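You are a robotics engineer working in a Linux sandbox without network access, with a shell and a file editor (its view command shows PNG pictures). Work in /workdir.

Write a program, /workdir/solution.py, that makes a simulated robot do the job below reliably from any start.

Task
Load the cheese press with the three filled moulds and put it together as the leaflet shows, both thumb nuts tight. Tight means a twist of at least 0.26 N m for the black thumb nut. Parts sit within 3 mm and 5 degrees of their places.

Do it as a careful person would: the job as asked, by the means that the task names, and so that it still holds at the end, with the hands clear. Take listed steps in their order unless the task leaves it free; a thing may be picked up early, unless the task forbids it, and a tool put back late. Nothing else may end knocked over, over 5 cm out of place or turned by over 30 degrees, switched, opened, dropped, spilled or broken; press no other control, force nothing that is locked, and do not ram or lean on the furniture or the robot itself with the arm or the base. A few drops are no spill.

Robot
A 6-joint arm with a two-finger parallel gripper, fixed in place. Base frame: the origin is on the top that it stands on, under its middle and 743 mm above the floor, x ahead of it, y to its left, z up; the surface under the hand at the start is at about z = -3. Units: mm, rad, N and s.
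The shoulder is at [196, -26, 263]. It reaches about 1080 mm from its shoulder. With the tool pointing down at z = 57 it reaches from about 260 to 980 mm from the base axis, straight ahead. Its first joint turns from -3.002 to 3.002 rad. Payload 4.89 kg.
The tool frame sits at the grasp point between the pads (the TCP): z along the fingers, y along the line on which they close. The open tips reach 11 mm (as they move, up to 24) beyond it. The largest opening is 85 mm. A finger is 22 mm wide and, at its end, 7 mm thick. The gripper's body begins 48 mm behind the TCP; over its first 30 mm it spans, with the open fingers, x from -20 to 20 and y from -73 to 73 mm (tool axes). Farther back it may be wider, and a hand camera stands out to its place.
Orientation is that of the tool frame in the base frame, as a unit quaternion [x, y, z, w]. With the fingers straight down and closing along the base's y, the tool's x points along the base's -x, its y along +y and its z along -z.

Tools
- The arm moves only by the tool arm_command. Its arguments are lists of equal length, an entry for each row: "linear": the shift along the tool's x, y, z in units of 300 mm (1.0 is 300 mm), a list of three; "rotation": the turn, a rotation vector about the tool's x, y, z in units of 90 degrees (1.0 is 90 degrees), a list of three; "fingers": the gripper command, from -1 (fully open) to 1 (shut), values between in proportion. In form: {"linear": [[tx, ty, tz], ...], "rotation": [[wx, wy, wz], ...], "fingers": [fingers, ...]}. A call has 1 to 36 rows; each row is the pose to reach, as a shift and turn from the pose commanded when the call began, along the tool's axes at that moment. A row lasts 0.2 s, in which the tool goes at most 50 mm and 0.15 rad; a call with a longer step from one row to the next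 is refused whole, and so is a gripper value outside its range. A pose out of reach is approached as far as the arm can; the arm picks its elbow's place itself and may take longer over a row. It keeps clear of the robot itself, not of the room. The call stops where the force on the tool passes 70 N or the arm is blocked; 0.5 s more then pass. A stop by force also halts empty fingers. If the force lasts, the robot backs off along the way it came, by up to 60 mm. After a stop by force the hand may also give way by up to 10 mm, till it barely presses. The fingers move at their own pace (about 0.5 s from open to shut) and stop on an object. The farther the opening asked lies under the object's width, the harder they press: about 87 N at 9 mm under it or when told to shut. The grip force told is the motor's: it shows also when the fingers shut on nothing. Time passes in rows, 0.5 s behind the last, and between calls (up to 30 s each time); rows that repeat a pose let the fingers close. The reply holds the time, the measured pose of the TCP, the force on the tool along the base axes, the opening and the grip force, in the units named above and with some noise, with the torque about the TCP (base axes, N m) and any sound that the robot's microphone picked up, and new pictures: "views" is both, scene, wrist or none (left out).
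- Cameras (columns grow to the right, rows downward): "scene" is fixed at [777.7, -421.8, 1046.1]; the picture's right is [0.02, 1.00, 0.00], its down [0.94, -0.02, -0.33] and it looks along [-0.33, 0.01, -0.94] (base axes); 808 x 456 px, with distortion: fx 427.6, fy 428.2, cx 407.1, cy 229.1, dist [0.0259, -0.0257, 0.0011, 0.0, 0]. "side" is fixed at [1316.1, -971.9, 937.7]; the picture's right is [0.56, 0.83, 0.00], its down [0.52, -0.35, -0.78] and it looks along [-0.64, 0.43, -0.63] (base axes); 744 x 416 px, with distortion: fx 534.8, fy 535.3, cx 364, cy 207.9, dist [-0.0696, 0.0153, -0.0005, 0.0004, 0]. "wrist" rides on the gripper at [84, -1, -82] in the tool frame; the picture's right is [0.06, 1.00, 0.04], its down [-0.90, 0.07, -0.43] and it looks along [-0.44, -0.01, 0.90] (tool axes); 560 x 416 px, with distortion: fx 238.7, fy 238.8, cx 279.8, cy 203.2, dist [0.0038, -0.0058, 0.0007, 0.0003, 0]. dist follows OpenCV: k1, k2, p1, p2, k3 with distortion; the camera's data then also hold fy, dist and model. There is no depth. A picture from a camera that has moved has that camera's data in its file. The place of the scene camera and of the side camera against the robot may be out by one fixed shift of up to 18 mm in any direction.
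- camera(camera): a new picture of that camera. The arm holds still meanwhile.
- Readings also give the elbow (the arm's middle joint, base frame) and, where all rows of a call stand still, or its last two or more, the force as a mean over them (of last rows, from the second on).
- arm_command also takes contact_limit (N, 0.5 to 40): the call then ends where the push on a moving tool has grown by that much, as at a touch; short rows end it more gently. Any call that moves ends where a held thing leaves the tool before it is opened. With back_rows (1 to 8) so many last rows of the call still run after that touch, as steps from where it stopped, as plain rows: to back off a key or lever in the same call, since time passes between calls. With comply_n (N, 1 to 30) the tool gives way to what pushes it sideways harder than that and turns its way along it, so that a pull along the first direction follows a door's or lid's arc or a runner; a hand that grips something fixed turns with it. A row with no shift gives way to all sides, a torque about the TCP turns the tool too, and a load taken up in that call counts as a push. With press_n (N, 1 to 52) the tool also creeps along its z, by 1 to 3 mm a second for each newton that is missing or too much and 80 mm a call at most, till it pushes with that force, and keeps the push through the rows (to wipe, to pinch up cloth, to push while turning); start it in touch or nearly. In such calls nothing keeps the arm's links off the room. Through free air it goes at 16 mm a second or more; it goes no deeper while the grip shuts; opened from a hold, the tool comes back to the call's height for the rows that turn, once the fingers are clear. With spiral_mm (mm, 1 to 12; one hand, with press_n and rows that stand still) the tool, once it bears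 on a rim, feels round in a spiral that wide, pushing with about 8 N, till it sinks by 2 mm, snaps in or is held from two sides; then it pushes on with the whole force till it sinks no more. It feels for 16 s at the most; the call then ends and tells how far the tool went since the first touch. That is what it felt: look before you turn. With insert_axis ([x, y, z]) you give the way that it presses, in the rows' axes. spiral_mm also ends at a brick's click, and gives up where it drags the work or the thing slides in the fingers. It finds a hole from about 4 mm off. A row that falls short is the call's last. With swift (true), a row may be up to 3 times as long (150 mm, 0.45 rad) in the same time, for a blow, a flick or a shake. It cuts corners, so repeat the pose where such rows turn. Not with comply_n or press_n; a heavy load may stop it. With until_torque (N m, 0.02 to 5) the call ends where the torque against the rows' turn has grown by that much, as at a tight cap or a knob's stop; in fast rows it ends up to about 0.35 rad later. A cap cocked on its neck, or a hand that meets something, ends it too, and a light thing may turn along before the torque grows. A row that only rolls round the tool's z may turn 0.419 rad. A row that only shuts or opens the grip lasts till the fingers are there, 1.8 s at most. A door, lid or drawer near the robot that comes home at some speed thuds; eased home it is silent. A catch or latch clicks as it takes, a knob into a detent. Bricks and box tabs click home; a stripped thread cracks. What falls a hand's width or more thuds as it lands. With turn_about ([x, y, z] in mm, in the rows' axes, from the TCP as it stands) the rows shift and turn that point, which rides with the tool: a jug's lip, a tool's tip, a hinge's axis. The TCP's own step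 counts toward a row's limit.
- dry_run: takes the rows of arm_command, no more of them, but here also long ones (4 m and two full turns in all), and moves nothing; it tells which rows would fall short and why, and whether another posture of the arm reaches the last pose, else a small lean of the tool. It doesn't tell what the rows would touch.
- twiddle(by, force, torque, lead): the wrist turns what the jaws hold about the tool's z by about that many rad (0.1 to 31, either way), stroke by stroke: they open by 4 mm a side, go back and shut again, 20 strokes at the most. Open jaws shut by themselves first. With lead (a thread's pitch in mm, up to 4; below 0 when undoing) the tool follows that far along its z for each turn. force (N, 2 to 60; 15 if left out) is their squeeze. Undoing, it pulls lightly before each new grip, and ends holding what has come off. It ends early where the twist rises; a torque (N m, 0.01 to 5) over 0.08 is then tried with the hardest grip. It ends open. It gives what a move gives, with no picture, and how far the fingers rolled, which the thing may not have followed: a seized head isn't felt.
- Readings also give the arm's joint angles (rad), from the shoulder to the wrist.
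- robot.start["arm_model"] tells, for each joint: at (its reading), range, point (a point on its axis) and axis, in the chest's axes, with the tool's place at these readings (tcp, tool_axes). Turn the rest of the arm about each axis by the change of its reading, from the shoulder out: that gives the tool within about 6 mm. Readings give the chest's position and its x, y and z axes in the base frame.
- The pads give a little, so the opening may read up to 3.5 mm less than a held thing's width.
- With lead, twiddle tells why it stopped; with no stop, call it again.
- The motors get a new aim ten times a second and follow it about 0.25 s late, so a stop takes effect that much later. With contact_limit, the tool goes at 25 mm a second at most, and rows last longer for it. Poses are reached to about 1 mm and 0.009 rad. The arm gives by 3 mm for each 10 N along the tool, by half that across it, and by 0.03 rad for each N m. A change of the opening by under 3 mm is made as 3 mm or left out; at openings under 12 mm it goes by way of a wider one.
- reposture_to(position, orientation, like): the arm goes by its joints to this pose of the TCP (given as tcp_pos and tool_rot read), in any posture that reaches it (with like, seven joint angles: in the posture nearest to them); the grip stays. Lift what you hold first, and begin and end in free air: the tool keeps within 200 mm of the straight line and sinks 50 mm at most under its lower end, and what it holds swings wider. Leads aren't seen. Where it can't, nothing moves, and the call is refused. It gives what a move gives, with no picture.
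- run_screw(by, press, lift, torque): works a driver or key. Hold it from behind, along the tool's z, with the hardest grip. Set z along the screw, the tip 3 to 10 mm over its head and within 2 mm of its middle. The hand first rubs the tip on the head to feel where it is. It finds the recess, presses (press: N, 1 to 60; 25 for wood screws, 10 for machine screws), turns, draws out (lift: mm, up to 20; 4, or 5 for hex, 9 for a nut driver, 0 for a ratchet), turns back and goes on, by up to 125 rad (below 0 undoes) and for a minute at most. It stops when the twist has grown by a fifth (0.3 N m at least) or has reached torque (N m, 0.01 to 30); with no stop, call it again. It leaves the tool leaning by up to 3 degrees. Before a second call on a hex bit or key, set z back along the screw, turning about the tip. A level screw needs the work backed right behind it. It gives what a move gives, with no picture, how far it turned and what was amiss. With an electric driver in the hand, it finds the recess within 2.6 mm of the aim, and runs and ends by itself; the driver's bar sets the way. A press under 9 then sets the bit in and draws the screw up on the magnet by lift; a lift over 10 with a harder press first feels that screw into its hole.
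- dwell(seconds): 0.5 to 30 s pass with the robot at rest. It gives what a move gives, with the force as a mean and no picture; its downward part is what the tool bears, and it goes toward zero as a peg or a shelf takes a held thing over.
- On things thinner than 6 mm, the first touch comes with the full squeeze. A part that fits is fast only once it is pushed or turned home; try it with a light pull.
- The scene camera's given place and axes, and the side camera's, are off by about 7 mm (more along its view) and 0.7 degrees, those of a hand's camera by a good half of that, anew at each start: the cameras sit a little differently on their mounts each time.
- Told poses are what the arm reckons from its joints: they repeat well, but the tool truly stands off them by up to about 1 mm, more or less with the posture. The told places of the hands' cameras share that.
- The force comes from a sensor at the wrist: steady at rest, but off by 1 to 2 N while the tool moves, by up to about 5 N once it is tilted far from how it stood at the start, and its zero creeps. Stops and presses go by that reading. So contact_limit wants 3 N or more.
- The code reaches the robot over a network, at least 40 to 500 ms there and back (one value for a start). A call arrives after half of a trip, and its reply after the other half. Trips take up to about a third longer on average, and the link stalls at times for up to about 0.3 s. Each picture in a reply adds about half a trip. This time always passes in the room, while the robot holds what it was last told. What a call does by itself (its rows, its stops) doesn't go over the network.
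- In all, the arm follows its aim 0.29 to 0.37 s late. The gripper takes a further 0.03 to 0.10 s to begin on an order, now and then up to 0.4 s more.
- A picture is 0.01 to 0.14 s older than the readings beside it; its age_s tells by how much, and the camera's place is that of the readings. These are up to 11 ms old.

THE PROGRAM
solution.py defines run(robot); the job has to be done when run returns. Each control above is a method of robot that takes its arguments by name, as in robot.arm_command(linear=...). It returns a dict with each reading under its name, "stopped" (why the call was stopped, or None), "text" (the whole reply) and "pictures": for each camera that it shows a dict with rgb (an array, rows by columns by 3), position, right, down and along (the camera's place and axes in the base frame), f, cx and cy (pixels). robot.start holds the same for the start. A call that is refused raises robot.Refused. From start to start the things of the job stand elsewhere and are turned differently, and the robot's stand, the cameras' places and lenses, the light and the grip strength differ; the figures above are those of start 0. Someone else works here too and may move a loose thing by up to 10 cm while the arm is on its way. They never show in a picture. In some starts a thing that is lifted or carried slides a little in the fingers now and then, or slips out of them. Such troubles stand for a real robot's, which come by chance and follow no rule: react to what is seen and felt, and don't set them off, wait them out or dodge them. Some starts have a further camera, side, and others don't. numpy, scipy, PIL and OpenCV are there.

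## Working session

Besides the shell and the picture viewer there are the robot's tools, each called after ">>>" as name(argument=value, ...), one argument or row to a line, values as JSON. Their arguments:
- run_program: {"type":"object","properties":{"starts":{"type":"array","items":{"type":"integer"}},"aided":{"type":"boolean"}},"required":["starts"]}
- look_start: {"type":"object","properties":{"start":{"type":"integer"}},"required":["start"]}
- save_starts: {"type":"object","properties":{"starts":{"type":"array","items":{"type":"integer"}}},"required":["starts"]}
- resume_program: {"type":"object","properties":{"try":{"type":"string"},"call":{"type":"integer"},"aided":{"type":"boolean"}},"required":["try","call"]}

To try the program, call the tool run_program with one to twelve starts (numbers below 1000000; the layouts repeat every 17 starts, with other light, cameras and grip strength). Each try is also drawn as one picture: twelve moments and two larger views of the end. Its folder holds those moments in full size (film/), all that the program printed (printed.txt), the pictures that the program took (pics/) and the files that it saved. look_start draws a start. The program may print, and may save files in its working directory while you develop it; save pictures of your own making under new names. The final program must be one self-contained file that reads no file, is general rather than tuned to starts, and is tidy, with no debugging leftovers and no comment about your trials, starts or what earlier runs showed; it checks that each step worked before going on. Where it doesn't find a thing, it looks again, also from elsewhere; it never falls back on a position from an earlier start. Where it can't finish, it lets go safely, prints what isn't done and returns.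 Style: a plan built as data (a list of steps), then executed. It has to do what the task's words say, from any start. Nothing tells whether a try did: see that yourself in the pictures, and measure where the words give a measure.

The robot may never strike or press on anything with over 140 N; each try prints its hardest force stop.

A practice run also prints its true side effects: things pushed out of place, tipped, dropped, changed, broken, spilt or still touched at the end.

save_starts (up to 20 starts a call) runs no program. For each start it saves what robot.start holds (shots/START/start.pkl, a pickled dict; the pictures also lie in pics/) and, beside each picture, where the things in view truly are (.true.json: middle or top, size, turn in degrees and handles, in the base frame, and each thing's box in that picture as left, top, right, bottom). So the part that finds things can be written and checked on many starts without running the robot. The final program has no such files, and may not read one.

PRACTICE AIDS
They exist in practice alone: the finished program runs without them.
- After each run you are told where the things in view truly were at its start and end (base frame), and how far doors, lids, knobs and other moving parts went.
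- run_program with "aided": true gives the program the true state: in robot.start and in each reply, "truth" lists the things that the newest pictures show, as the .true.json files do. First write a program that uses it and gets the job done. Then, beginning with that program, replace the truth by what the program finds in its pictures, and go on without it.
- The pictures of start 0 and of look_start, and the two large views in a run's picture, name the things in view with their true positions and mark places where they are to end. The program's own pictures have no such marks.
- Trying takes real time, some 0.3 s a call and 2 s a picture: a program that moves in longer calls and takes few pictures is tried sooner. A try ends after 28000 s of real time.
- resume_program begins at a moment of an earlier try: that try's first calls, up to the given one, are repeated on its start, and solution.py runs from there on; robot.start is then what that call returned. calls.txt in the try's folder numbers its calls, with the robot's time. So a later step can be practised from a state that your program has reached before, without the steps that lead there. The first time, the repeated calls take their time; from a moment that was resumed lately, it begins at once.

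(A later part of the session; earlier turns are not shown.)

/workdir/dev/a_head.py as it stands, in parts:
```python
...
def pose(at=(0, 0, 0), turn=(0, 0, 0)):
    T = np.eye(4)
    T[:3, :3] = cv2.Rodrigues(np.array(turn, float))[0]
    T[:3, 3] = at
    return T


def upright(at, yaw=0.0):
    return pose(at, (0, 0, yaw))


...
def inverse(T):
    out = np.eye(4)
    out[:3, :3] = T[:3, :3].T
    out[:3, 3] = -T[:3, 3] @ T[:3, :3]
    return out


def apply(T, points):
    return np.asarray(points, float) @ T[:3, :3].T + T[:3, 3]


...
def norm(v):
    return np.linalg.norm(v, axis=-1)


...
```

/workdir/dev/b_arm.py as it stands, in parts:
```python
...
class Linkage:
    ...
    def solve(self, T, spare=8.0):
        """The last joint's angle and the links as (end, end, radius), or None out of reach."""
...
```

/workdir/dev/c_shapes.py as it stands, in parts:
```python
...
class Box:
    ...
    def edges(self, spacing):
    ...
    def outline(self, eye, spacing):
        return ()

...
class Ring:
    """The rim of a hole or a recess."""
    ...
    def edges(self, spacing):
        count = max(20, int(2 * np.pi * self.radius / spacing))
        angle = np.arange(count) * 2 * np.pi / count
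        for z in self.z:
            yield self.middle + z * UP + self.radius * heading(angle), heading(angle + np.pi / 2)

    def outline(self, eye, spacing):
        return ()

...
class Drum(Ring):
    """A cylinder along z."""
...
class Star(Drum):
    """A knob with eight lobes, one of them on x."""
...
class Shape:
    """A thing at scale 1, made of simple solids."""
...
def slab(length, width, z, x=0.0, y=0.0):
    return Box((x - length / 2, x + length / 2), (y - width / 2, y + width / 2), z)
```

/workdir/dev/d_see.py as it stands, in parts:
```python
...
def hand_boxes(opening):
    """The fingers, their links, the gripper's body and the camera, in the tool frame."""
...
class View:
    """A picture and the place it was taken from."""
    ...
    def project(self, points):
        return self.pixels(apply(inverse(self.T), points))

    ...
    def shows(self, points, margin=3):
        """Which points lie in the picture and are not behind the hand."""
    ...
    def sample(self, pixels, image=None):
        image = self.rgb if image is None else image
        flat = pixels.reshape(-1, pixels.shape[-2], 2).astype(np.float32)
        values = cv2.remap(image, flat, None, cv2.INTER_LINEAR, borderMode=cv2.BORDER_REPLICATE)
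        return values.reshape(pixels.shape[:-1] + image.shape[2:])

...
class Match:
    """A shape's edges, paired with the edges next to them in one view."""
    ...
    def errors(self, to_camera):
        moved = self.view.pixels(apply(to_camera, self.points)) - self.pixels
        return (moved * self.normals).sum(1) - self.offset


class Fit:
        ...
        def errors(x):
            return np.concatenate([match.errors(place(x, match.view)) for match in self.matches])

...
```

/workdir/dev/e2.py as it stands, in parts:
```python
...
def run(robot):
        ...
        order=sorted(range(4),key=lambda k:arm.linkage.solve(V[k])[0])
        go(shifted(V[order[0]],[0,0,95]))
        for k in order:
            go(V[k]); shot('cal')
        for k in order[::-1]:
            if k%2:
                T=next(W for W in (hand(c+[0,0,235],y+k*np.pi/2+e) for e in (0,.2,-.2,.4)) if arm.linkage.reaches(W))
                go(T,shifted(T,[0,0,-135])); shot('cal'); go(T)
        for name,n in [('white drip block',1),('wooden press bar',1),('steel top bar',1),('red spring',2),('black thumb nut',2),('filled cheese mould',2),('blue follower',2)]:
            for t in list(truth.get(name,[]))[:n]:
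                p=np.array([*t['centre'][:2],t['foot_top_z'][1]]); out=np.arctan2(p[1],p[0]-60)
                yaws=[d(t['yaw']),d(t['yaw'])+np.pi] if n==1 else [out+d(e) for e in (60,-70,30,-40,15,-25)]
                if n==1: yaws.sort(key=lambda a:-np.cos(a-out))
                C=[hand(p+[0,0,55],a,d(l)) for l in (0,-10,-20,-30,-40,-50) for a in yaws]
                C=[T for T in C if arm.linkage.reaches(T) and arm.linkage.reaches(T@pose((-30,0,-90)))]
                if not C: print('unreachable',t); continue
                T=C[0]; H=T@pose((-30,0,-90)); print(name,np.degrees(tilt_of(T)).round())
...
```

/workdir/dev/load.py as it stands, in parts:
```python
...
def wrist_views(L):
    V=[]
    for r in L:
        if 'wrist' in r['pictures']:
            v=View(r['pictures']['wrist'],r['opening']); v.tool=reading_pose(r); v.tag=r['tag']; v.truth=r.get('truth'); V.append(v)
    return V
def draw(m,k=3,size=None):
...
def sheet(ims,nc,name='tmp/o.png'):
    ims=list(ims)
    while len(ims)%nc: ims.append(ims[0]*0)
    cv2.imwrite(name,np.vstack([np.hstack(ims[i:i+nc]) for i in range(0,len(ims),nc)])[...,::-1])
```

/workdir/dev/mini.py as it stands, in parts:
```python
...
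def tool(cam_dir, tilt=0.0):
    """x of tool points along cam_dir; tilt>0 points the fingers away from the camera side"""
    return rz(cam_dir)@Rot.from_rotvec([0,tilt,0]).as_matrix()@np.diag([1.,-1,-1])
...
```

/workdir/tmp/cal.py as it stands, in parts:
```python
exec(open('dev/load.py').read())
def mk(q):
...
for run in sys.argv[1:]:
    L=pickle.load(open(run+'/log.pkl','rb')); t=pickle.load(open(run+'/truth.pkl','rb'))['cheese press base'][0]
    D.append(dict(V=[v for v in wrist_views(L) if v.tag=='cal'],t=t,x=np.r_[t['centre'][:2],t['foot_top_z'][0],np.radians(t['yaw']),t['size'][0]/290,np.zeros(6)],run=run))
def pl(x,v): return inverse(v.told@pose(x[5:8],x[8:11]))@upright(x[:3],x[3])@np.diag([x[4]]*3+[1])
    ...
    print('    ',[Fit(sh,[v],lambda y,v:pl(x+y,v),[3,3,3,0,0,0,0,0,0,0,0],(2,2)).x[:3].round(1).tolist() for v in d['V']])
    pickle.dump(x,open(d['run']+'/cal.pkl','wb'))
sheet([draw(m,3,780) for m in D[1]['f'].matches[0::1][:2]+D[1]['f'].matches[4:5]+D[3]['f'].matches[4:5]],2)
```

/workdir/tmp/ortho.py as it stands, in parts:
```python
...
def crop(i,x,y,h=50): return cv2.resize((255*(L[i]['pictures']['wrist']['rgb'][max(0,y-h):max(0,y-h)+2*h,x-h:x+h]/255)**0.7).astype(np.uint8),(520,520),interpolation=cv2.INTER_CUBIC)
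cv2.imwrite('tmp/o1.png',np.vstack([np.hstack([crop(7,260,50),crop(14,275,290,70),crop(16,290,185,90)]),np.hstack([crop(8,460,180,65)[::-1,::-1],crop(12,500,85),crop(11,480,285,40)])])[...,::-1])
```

View /workdir/tmp/o.png

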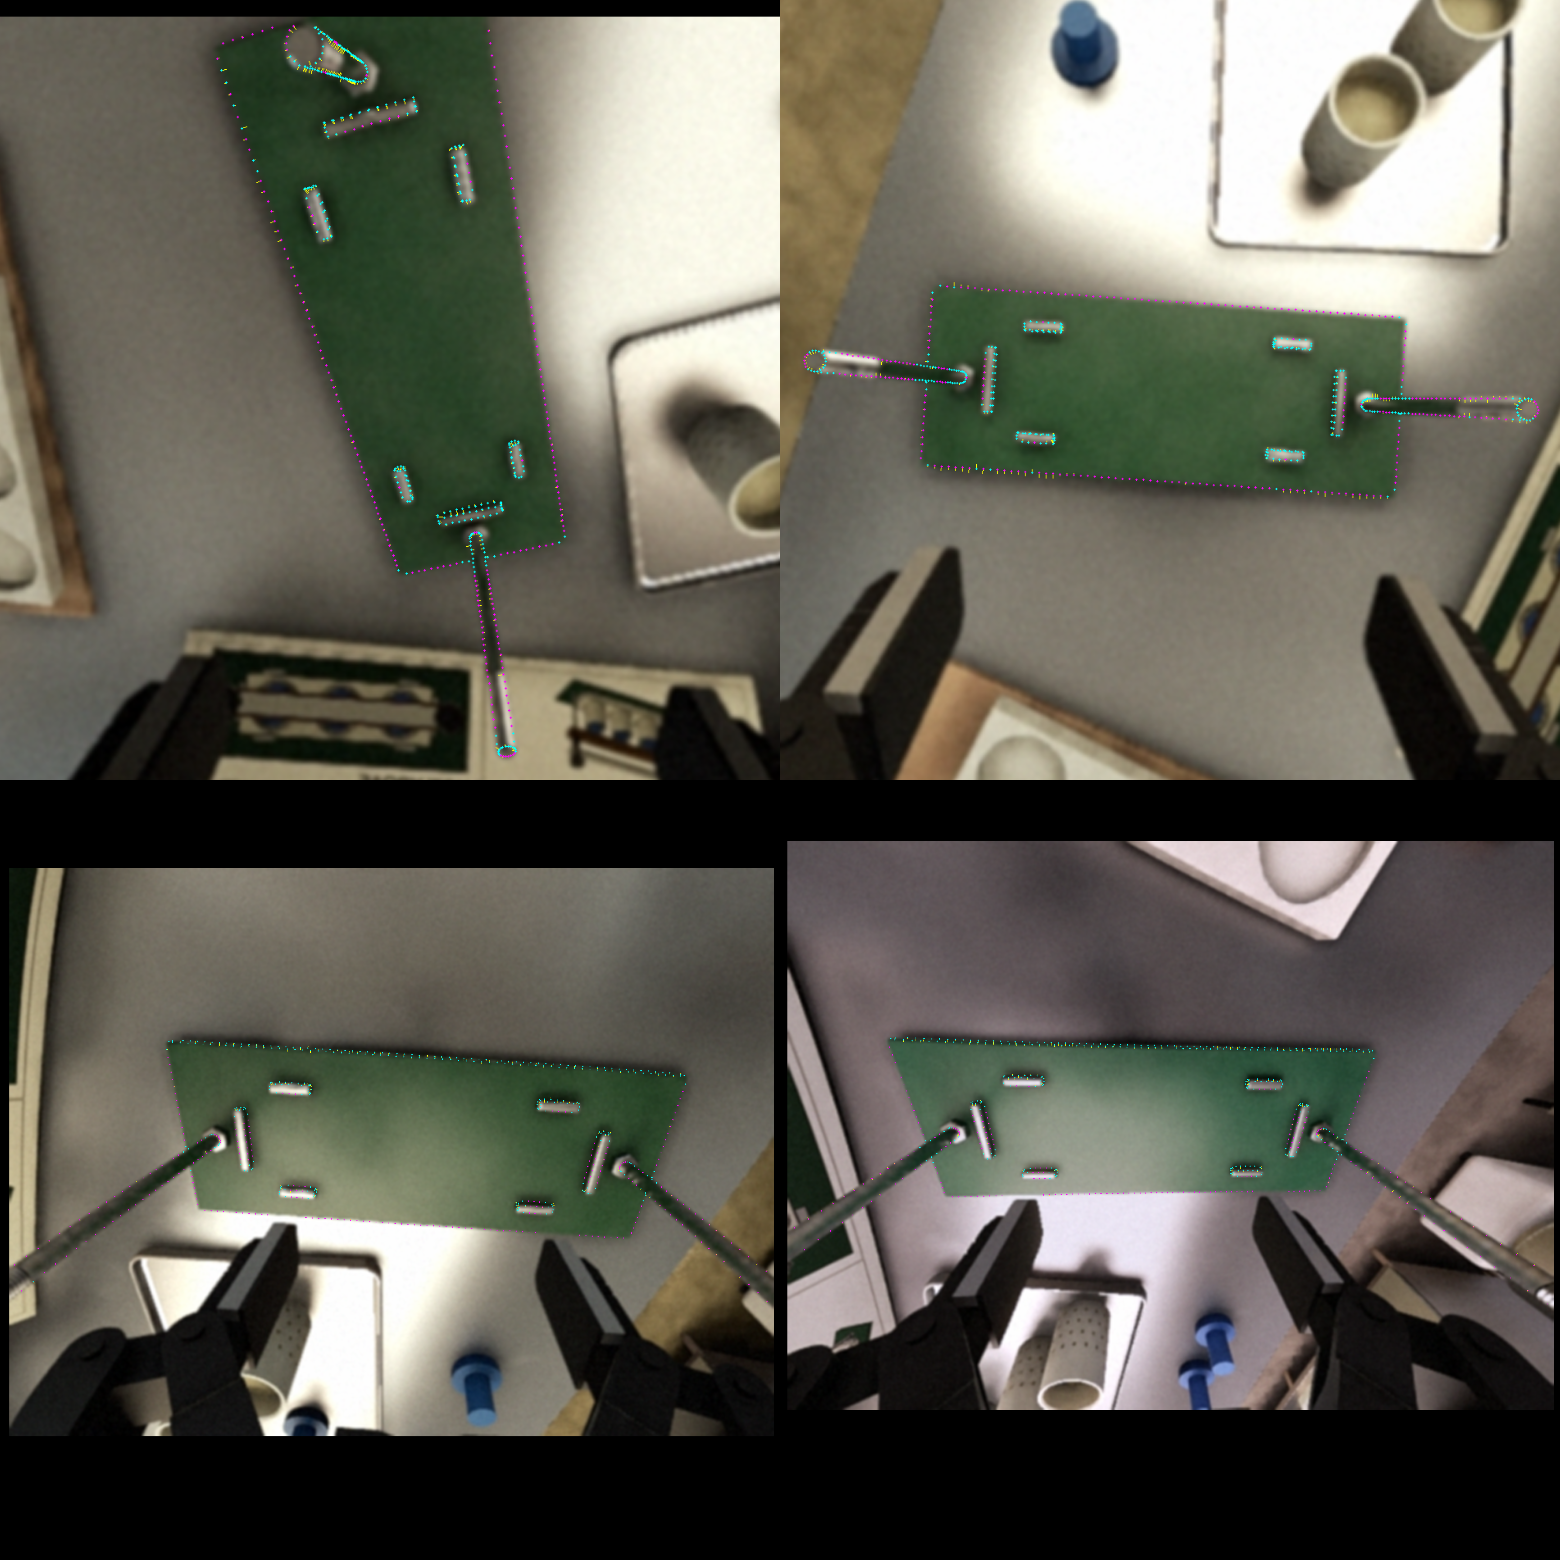

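```bash
cd /workdir; cat > tmp/dims.py <<'E'
exec(open('dev/load.py').read())
np.set_printoptions(suppress=True,linewidth=200)
M={
'white drip block':(lambda L,W,r,p:Shape('',[slab(L,W,(0,18))]+[Ring(r,18,k*p) for k in(-1,0,1)],3.1),[204,60,25.5,68]),
'wooden press bar':(lambda L,W,r,p:Shape('',[slab(L,W,(0,16))]+[Ring(r,16,k*p) for k in(-1,1)],3.1),[275,30,5.5,122.5]),
'steel top bar':(lambda L,W,r,p:Shape('',[slab(L,W,(0,6))]+[Ring(r,6,k*p) for k in(-1,1)],3.1),[275,22,5.5,122.5]),
'filled cheese mould':(lambda R,r,c:Shape('',[Drum(R,(0,60)),Ring(r,60)],2.5),[25,22,1]),
'blue follower':(lambda R,r,h:Shape('',[Drum(R,(0,h)),Drum(r,(h,38))],2.1),[21.25,11,8]),
'red spring':(lambda R,r:Shape('',[Drum(R,(0,32)),Ring(r,32)],1.6),[9.5,4.8]),
'black thumb nut':(lambda r,R,F,h,H:Shape('',[Drum(r,(0,h)),Star(R,F,(h,H))],1.6),[9,18,16.3,14,25]),
}
allp=lambda s,eye:np.vstack([l[0] for l in s.lines+[l for so in s.solids for l in so.outline(eye,s.spacing)]])
ims=[];fing=[]
for name,(mk,q) in M.items():
    q=np.array(q,float); D=[]
    for run in sys.argv[1:]:
        V=wrist_views(pickle.load(open(run+'/log.pkl','rb'))); x=pickle.load(open(run+'/cal.pkl','rb')); s=pickle.load(open(run+'/truth.pkl','rb'))['cheese press base'][0]['size'][0]/290
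        for v in V: v.T=v.told@pose(x[5:8],x[8:])
        if name=='red spring':
            v=V[4]; im=cv2.resize((255*(v.rgb/255)**.6).astype(np.uint8),None,fx=3,fy=3,interpolation=cv2.INTER_CUBIC)
            for b in hand_boxes(v.opening)[:7]:
                for P,_ in b.edges(1.5):
                    for u in v.project(apply(v.tool,P)): cv2.circle(im,tuple(np.int32((u+.5)*3)),1,(255,0,255),-1)
            fing.append(cv2.resize(im[600:],(800,308),interpolation=cv2.INTER_AREA))
        for i,v in enumerate(V):
            if v.tag=='near '+name:
                f=lambda v,p:min([t for t in v.truth if t['name']==name],key=lambda t:norm(t['centre']-p),default=None)
                t=f(v,v.tool[:3,3]); u=f(V[i-1],v.tool[:3,3])
                if t and u and t['centre']==u['centre'] and not t['tilt']: D.append(dict(V=V[i-1:i+1],s=s,x0=np.r_[t['centre'][:2],t['foot_top_z'][0],np.radians(t['yaw'])]))
    for d in D: d['x']=d['x0'].copy()
    for it in range(5):
        sh=mk(*q); H=np.zeros((len(q),)*2); g=np.zeros(len(q))
        for d in D:
            pl=lambda x,v:inverse(v.T)@upright(x[:3],x[3])@np.diag([d['s']]*3+[1])
            f=Fit(sh,d['V'],lambda x,v:pl(d['x']+x,v),[3,3,3,.1],(3,2,2)); d['x']=d['x']+f.x; d['f']=f
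            J=[];e=[];w=[]
            for v in d['V']:
                Mx=pl(d['x'],v); m=Match(sh,v,Mx,2,()); eye=np.linalg.inv(Mx)[:3,3]
                P=allp(sh,eye); idx=norm(m.points[:,None]-P).argmin(1); e0=m.errors(Mx); cols=[]
                for k in range(4): dx=np.zeros(4);dx[k]=1e-4; cols.append((m.errors(pl(d['x']+dx,v))-e0)/1e-4)
                for k in range(len(q)):
                    dq=q.copy();dq[k]+=1e-5; m.points=allp(mk(*dq),eye)[idx]; cols.append((m.errors(Mx)-e0)/1e-5)
                J.append(np.array(cols).T);e.append(e0);w.append(m.weight/(1+(e0/.5)**2))
            J=np.vstack(J);e=np.concatenate(e);w=np.concatenate(w)
            A=J.T@(J*w[:,None]);b=J.T@(w*e); S=A[4:,:4]@np.linalg.inv(A[:4,:4]+1e-3*np.eye(4))
            H+=A[4:,4:]-S@A[:4,4:]; g+=b[4:]-S@b[:4]
        q=q-np.linalg.solve(H+np.eye(len(q)),g)
    print(name,q.round(2)); print('   ',[(np.r_[(d['x']-d['x0'])[:3],np.degrees(d['x']-d['x0'])[3]].round(1).tolist(),float(round(d['f'].support,2))) for d in D])
    ims+=[draw(d['f'].matches[1],4,320) for d in D[1:3]]
sheet(ims,5); sheet(fing,2,'tmp/o1.png')
E
time python3 tmp/dims.py runs/004_start{0,1,5,15}
```

```text
white drip block [204.91  60.61  25.59  68.15]
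    [([0.2, -0.1, -0.9, -0.6], 0.9), ([0.4, -0.1, -0.7, 0.0], 0.89), ([0.1, 0.4, 0.9, -0.7], 0.91)]
wooden press bar [273.33  29.59   4.73 121.35]
    [([0.3, 0.1, 0.2, -0.3], 0.6), ([0.4, 0.2, 1.0, 0.2], 0.75), ([0.7, 0.4, 2.5, -0.2], 0.74), ([-0.4, 0.1, 0.2, -0.3], 0.85)]
steel top bar [274.04  22.15   4.91 121.46]
    [([-0.1, -0.2, 0.2, -0.1], 0.7), ([0.3, 0.3, 0.2, -0.6], 0.82), ([-0.1, -0.2, 1.4, -0.2], 0.86), ([0.3, 0.0, -1.1, -0.1], 0.72)]
filled cheese mould [25.03 22.01  1.  ]
    [([0.4, 0.4, 0.5, -0.0], 0.74), ([0.2, 0.5, -0.9, -0.0], 0.7), ([-0.0, 0.2, -0.2, 0.1], 0.74), ([0.4, 0.3, 3.7, -0.0], 0.81), ([0.8, 0.2, 3.6, -0.1], 0.81), ([1.3, 0.5, 1.2, -0.0], 0.87), ([0.6, -0.2, 0.9, 0.0], 0.83)]
blue follower [20.92 10.86 10.07]
    [([0.4, -0.4, -0.3, 0.1], 0.77), ([0.4, -0.2, -0.2, -0.0], 0.74), ([-0.2, 0.5, 1.0, 0.1], 0.76), ([0.3, 0.1, 1.3, 0.1], 0.76), ([0.8, 0.2, 3.0, -0.1], 0.77), ([0.4, -0.2, 1.0, 0.0], 0.84), ([0.3, 0.6, 1.3, -0.0], 0.79)]
red spring [9.36 4.56]
    [([-0.1, 0.6, -0.4, 0.1], 0.83), ([0.5, 0.3, 0.9, 0.1], 0.8), ([0.4, 0.4, 1.1, -0.0], 0.84), ([0.3, 0.5, 1.3, 0.0], 0.83), ([0.3, 0.4, 1.2, 0.0], 0.9), ([-0.0, 0.7, 2.9, -0.0], 0.87), ([-0.2, 0.6, 0.4, 0.0], 0.9), ([-0.1, -0.0, 0.8, -0.0], 0.9)]
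black thumb nut [ 9.   18.81 17.25 14.49 24.5 ]
    [([-0.4, 0.4, -1.1, -0.2], 0.68), ([-0.2, 0.2, -0.5, -1.0], 0.65), ([-0.1, 0.4, -0.4, -0.3], 0.62), ([0.2, 1.4, 4.7, 0.1], 0.73), ([0.2, 1.1, 1.9, -1.4], 0.74), ([0.6, 0.7, 2.6, -0.3], 0.7), ([-0.1, 0.8, 0.3, -0.4], 0.82), ([0.3, 0.3, 0.7, -0.5], 0.81)]
real	0m7.390s
user	0m7.336s
sys	0m0.255s
```

View /workdir/tmp/o.png

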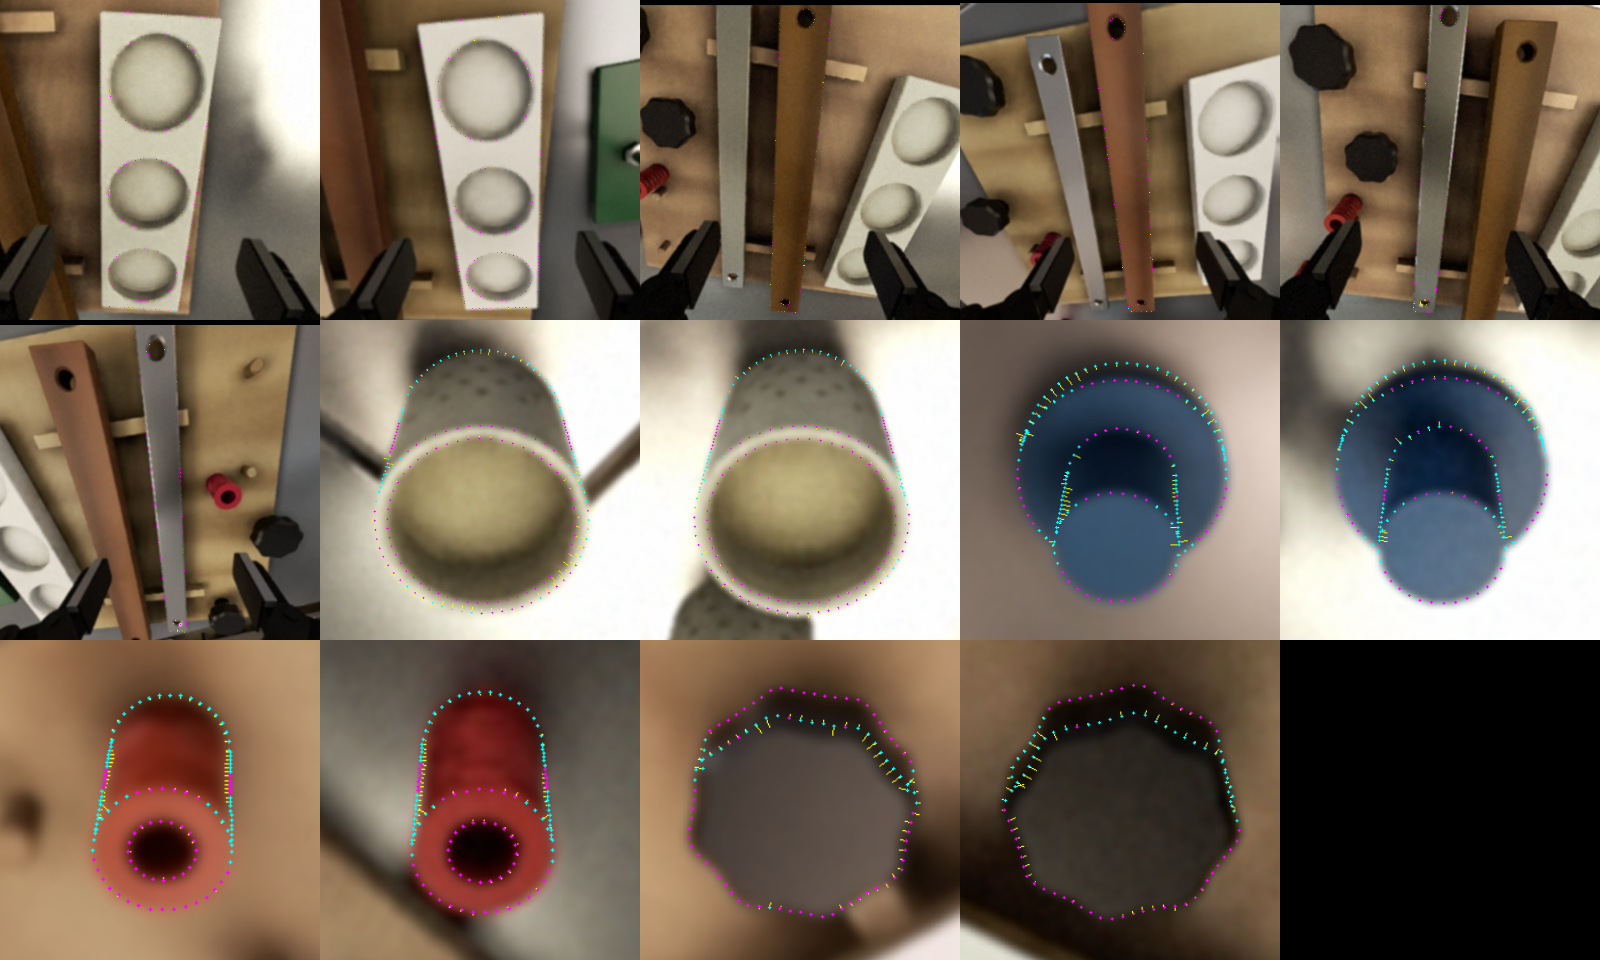

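View /workdir/tmp/o1.png

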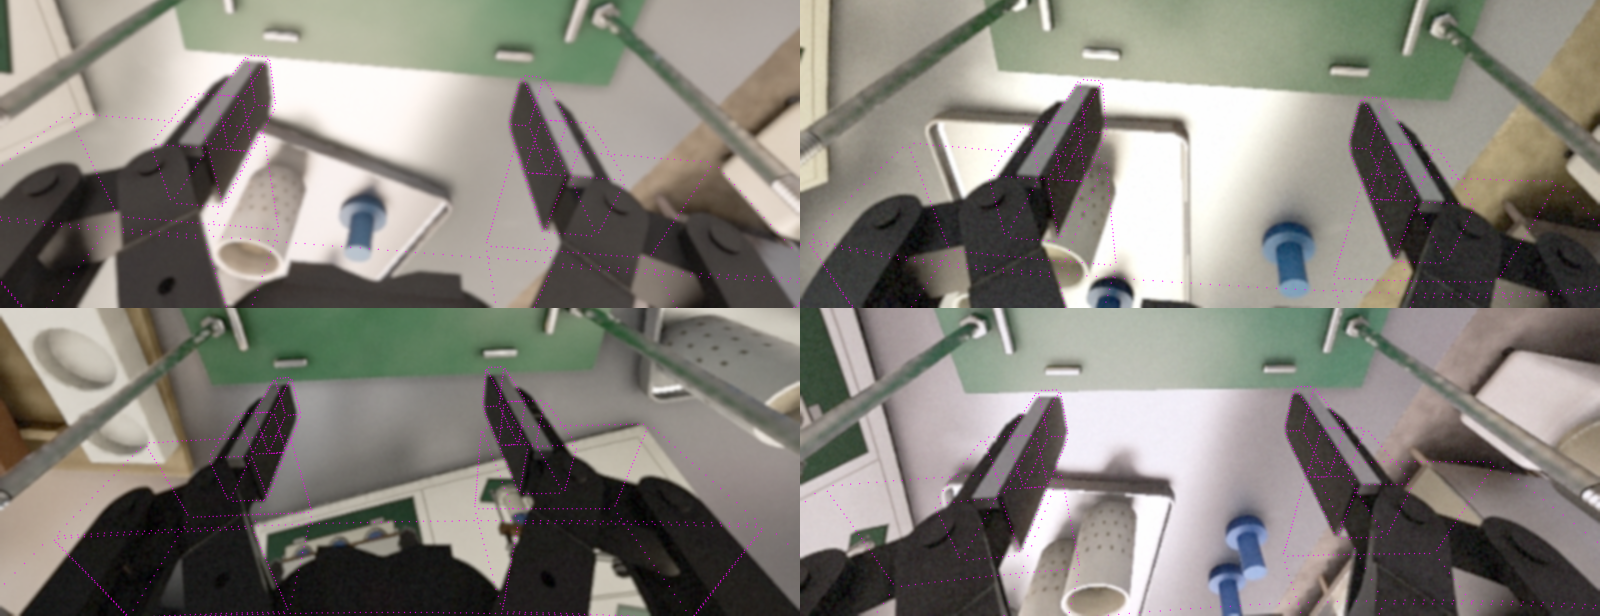

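>>> save_starts(
  starts=[20,21,22,23,24,25,26,27,28,29,30,31,32,33,34,35,36,37,38,39],
)

```text
shots/20: start.pkl, pics/000_scene.true.json, pics/000_wrist.true.json, pics/000_side.true.json
shots/21: start.pkl, pics/000_scene.true.json, pics/000_wrist.true.json, pics/000_side.true.json
shots/22: start.pkl, pics/000_scene.true.json, pics/000_wrist.true.json, pics/000_side.true.json
shots/23: start.pkl, pics/000_scene.true.json, pics/000_wrist.true.json, pics/000_side.true.json
shots/24: start.pkl, pics/000_scene.true.json, pics/000_wrist.true.json, pics/000_side.true.json
shots/25: start.pkl, pics/000_scene.true.json, pics/000_wrist.true.json, pics/000_side.true.json
shots/26: start.pkl, pics/000_scene.true.json, pics/000_wrist.true.json, pics/000_side.true.json
shots/27: start.pkl, pics/000_scene.true.json, pics/000_wrist.true.json, pics/000_side.true.json
shots/28: start.pkl, pics/000_scene.true.json, pics/000_wrist.true.json, pics/000_side.true.json
start 29: the simulator could not run this start; take another
shots/30: start.pkl, pics/000_scene.true.json, pics/000_wrist.true.json, pics/000_side.true.json
shots/31: start.pkl, pics/000_scene.true.json, pics/000_wrist.true.json, pics/000_side.true.json
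shots/32: start.pkl, pics/000_scene.true.json, pics/000_wrist.true.json, pics/000_side.true.json
shots/33: start.pkl, pics/000_scene.true.json, pics/000_wrist.true.json, pics/000_side.true.json
shots/34: start.pkl, pics/000_scene.true.json, pics/000_wrist.true.json, pics/000_side.true.json
shots/35: start.pkl, pics/000_scene.true.json, pics/000_wrist.true.json, pics/000_side.true.json
shots/36: start.pkl, pics/000_scene.true.json, pics/000_wrist.true.json, pics/000_side.true.json
shots/37: start.pkl, pics/000_scene.true.json, pics/000_wrist.true.json, pics/000_side.true.json
shots/38: start.pkl, pics/000_scene.true.json, pics/000_wrist.true.json, pics/000_side.true.json
shots/39: start.pkl, pics/000_scene.true.json, pics/000_wrist.true.json, pics/000_side.true.json
```

>>> save_starts(
  starts=[40,41,42,43,44,45,46,47,48,49,50,51,52,53,54,55,56,57,58,59],
)

```text
shots/40: start.pkl, pics/000_scene.true.json, pics/000_wrist.true.json, pics/000_side.true.json
shots/41: start.pkl, pics/000_scene.true.json, pics/000_wrist.true.json, pics/000_side.true.json
shots/42: start.pkl, pics/000_scene.true.json, pics/000_wrist.true.json, pics/000_side.true.json
shots/43: start.pkl, pics/000_scene.true.json, pics/000_wrist.true.json, pics/000_side.true.json
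shots/44: start.pkl, pics/000_scene.true.json, pics/000_wrist.true.json, pics/000_side.true.json
shots/45: start.pkl, pics/000_scene.true.json, pics/000_wrist.true.json, pics/000_side.true.json
shots/46: start.pkl, pics/000_scene.true.json, pics/000_wrist.true.json, pics/000_side.true.json
shots/47: start.pkl, pics/000_scene.true.json, pics/000_wrist.true.json, pics/000_side.true.json
shots/48: start.pkl, pics/000_scene.true.json, pics/000_wrist.true.json, pics/000_side.true.json
shots/49: start.pkl, pics/000_scene.true.json, pics/000_wrist.true.json, pics/000_side.true.json
shots/50: start.pkl, pics/000_scene.true.json, pics/000_wrist.true.json, pics/000_side.true.json
shots/51: start.pkl, pics/000_scene.true.json, pics/000_wrist.true.json, pics/000_side.true.json
shots/52: start.pkl, pics/000_scene.true.json, pics/000_wrist.true.json, pics/000_side.true.json
shots/53: start.pkl, pics/000_scene.true.json, pics/000_wrist.true.json, pics/000_side.true.json
shots/54: start.pkl, pics/000_scene.true.json, pics/000_wrist.true.json, pics/000_side.true.json
shots/55: start.pkl, pics/000_scene.true.json, pics/000_wrist.true.json, pics/000_side.true.json
shots/56: start.pkl, pics/000_scene.true.json, pics/000_wrist.true.json, pics/000_side.true.json
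shots/57: start.pkl, pics/000_scene.true.json, pics/000_wrist.true.json, pics/000_side.true.json
shots/58: start.pkl, pics/000_scene.true.json, pics/000_wrist.true.json, pics/000_side.true.json
shots/59: start.pkl, pics/000_scene.true.json, pics/000_wrist.true.json, pics/000_side.true.json
```

```bash
cd /workdir; cat > tmp/col.py <<'E'
exec(open('dev/load.py').read())
np.set_printoptions(suppress=True,linewidth=200,precision=2)
import collections
S=collections.defaultdict(list)
def stats(v,things,cam):
    b=[t for t in things if 'base' in t['name']]
    rgb=v.rgb
    if cam=='scene':
        c=np.array(b[0]['centre']) if b else np.array([550,-350,0]); g=np.stack(np.meshgrid(np.arange(-350,350,5),np.arange(-350,350,5),[0]),-1).reshape(-1,3)+[c[0],c[1],0]
        px=v.sample(v.project(g))
    else: px=rgb[:260:3,::3].reshape(-1,3)
    px=px[(px.max(1)<245)&(px.min(1)>40)]; l=np.log(px); ch=l[:,[0,2]]-l[:,1:2]; m=np.zeros(2)
    for w in (.15,.1,.06,.04,.04): k=np.exp(-(norm(ch-m)/w)**2/2); m=(k@ch)/k.sum()
    S[cam,'wb'].append([*m,np.log(np.median(px[:,1]))])
    for t in things:
        n=t['name']; T=upright([*t['centre'][:2],0],np.radians(t['yaw'])); z=t['foot_top_z'][1]; P=[[0,0,z]]
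        if 'base' in n: P=[[x,0,t['foot_top_z'][0]+10] for x in(-70,0,70)]
        if 'bar' in n or 'block' in n: P=[[x,0,z] for x in(-68,0,68)]
        if 'mould' in n: P=[[0,0,z-8]]
        if 'spring' in n: P=[[x,0,z-3] for x in (-5,5)]
        if 'board' in n: P=[[x,y,t['foot_top_z'][0]+7] for x,y in((100,0),(95,30),(95,-30))]
        if 'leaf' in n or 'tray' in n: continue
        P=apply(T,P); ok=v.shows(P)
        if not ok.all(): continue
        px=v.project(P)
        if cam=='scene':
            L,W,H=t['size']; bx=np.array(t['box']); C=v.project(apply(T,[[a*L/2,b*W/2,z] for a in(-1,1) for b in(-1,1) for z in t['foot_top_z']])); px=px+(bx[:2]+bx[2:])/2-(C.min(0)+C.max(0))/2-.5
        C=v.sample(px)
        if 'board' in n: C=[np.median(C,0)]
        for c in C:
            l=np.log(c+8); S[cam,n].append([l[0]-l[1]-m[0],l[2]-l[1]-m[1],c.mean()])
for s in range(60):
    d=pickle.load(open(f'shots/{s}/start.pkl','rb'))
    if 'side' not in d['pictures']: print('no side',s)
    stats(View(d['pictures']['scene']),json.load(open(f'shots/{s}/pics/000_scene.true.json'))['things'],'scene')
for run in glob.glob('runs/004_*'):
    x=pickle.load(open(run+'/cal.pkl','rb'))
    for v in wrist_views(pickle.load(open(run+'/log.pkl','rb'))):
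        v.T=v.told@pose(x[5:8],x[8:]); stats(v,v.truth,'wrist')
for k in sorted(S):
    A=np.percentile(np.array(S[k]),[0,5,50,95,100],axis=0).T; print(k[0],k[1][-12:].ljust(12),*A)
E
python3 tmp/col.py
```

```text
Traceback (most recent call last):
  File "/workdir/tmp/col.py", line 33, in <module>
    d=pickle.load(open(f'shots/{s}/start.pkl','rb'))
                  ~~~~^^^^^^^^^^^^^^^^^^^^^^^^^^^^^
FileNotFoundError: [Errno 2] No such file or directory: 'shots/29/start.pkl'
```

```bash
cd /workdir; sed -i 's/for s in range(60):/for s in sorted(map(int,os.listdir("shots"))):/' tmp/col.py; python3 tmp/col.py
```

```text
Traceback (most recent call last):
  File "/workdir/tmp/col.py", line 35, in <module>
    stats(View(d['pictures']['scene']),json.load(open(f'shots/{s}/pics/000_scene.true.json'))['things'],'scene')
    ~~~~~^^^^^^^^^^^^^^^^^^^^^^^^^^^^^^^^^^^^^^^^^^^^^^^^^^^^^^^^^^^^^^^^^^^^^^^^^^^^^^^^^^^^^^^^^^^^^^^^^^^^^^^
  File "/workdir/tmp/col.py", line 27, in stats
    L,W,H=t['size']; bx=np.array(t['box']); C=v.project(apply(T,[[a*L/2,b*W/2,z] for a in(-1,1) for b in(-1,1) for z in t['foot_top_z']])); px=px+(bx[:2]+bx[2:])/2-(C.min(0)+C.max(0))/2-.5
                                 ~^^^^^^^
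KeyError: 'box'
```

```bash
cd /workdir; sed -i "s/if not ok.all(): continue/if not ok.all() or (cam=='scene' and 'box' not in t): continue/" tmp/col.py; python3 tmp/col.py
```

```text
scene ck thumb nut [-0.01 -0.    0.05  0.14  0.16] [-0.13 -0.07 -0.    0.06  0.12] [11.8  13.01 23.39 39.46 45.83]
scene lue follower [-0.46 -0.4  -0.25 -0.16 -0.1 ] [0.18 0.2  0.33 0.43 0.48] [ 93.02 105.26 134.27 164.56 185.45]
scene e press base [-0.77 -0.58 -0.43 -0.22 -0.04] [-0.47 -0.38 -0.27 -0.15 -0.  ] [ 42.03  46.33  68.02  91.85 170.64]
scene cheese mould [-0.03 -0.01  0.05  0.09  0.12] [-0.28 -0.23 -0.17 -0.1  -0.03] [112.63 125.72 155.89 186.48 201.36]
scene  parts board [0.11 0.14 0.2  0.29 0.33] [-0.52 -0.42 -0.3  -0.19 -0.11] [ 24.7   74.19 106.28 135.27 140.45]
scene red spring   [0.18 0.81 1.11 1.51 1.85] [-0.82 -0.58 -0.13  0.34  0.49] [16.46 30.46 55.63 85.08 95.05]
scene teel top bar [-0.17 -0.03  0.01  0.06  0.08] [-0.12 -0.06 -0.    0.05  0.17] [ 19.28  61.36 102.15 163.63 179.27]
scene wb           [-0.06 -0.04  0.06  0.15  0.18] [-0.2  -0.15 -0.08  0.02  0.08] [4.23 4.36 4.63 4.85 4.99]
scene e drip block [-0.12 -0.06 -0.02  0.    0.04] [-0.06 -0.03  0.01  0.06  0.07] [ 33.4  171.68 205.62 230.84 246.59]
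scene en press bar [-0.18  0.27  0.35  0.44  0.48] [-0.81 -0.57 -0.33 -0.17  0.14] [ 42.16  51.29  72.11  98.52 159.49]
wrist ck thumb nut [-0.04 -0.02  0.04  0.09  0.11] [-0.16 -0.11 -0.03  0.04  0.08] [ 18.69  21.09  36.19  75.99 105.61]
wrist lue follower [-0.66 -0.63 -0.37 -0.17 -0.13] [0.15 0.22 0.34 0.45 0.55] [ 74.08  82.4  112.54 159.96 210.82]
wrist e press base [-0.7  -0.62 -0.41 -0.1  -0.04] [-0.47 -0.44 -0.29 -0.1  -0.05] [ 45.    49.3   73.48 153.65 171.43]
wrist cheese mould [-0.04  0.01  0.07  0.11  0.13] [-0.38 -0.33 -0.2  -0.14  0.02] [ 89.77 111.66 149.29 178.46 203.44]
wrist  parts board [0.06 0.07 0.17 0.78 1.1 ] [-0.38 -0.37 -0.24 -0.12  0.03] [ 26.87  48.83 117.09 160.93 167.21]
wrist red spring   [0.33 0.59 1.05 1.47 1.65] [-0.39 -0.31 -0.05  0.29  0.41] [  8.14  22.5   66.37 101.12 125.89]
wrist teel top bar [-0.12 -0.05  0.01  0.06  0.15] [-0.18 -0.08 -0.02  0.06  0.08] [ 78.49  86.91 135.63 248.37 254.85]
wrist wb           [0.02 0.03 0.06 0.11 0.13] [-0.14 -0.12 -0.08  0.03  0.04] [4.32 4.45 4.7  4.92 4.96]
wrist e drip block [-0.04 -0.03 -0.    0.02  0.05] [-0.07 -0.06 -0.01  0.04  0.05] [104.3  140.6  200.53 233.73 250.7 ]
wrist en press bar [-0.01  0.17  0.31  0.42  0.45] [-0.64 -0.59 -0.35 -0.22  0.01] [ 44.46  50.03  78.95 124.78 199.96]
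```

```bash
cd /workdir; cat > tmp/lf.py <<'E'
exec(open('dev/load.py').read())
V=wrist_views(pickle.load(open('runs/003_start0/log.pkl','rb'))); x=pickle.load(open('runs/004_start0/cal.pkl','rb'))
for v in V: v.T=v.told@pose(x[5:8],x[8:])
V=[v for v in V if v.tag.startswith('leaf')]
from scipy.optimize import minimize
def rect(v,p,k=1,m=0):
    T=upright([221,-453,-3],np.radians(100+p[2]))@pose((0,p[0],0),(np.radians(p[1]),0,0))
    u,w=np.meshgrid(np.arange(-200-m,200+m,1/k),np.arange(290+m,-m,-1/k)); P=apply(T,np.stack([u,w,0*u],-1)*1.01)
    return v.sample(v.project(P)),v.shows(P.reshape(-1,3)).reshape(u.shape)
def cost(p):
    R=[rect(v,p,.5) for v in V]; c=0
    for a,b in itertools.combinations(R,2):
        m=a[1]&b[1]; c-=np.corrcoef(a[0][m][:,1],b[0][m][:,1])[0,1]
    return c
p0=min(([y,a,0] for y in(-92,-80,-70) for a in(55,60,65,70)),key=cost)
r=minimize(cost,p0,method='Nelder-Mead',options=dict(maxfev=120,initial_simplex=np.array(p0)+np.r_[[[0,0,0]],np.diag([4,2,1])])); print(r.x,r.fun)
im=np.clip(rect(V[0],r.x,3,20)[0]*1.4,0,255).astype(np.uint8)
for a in range(-200,201,20):
    for b in range(0,301,20): cv2.circle(im,((a+220)*3,(310-b)*3),3 if a%100==0 and b%100==0 else 1,(255,0,255),-1)
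sheet([im],1)
E
python3 tmp/lf.py
```

```text
[-92.82359995  61.47652047  -0.34261529] -2.9292976753088453
```

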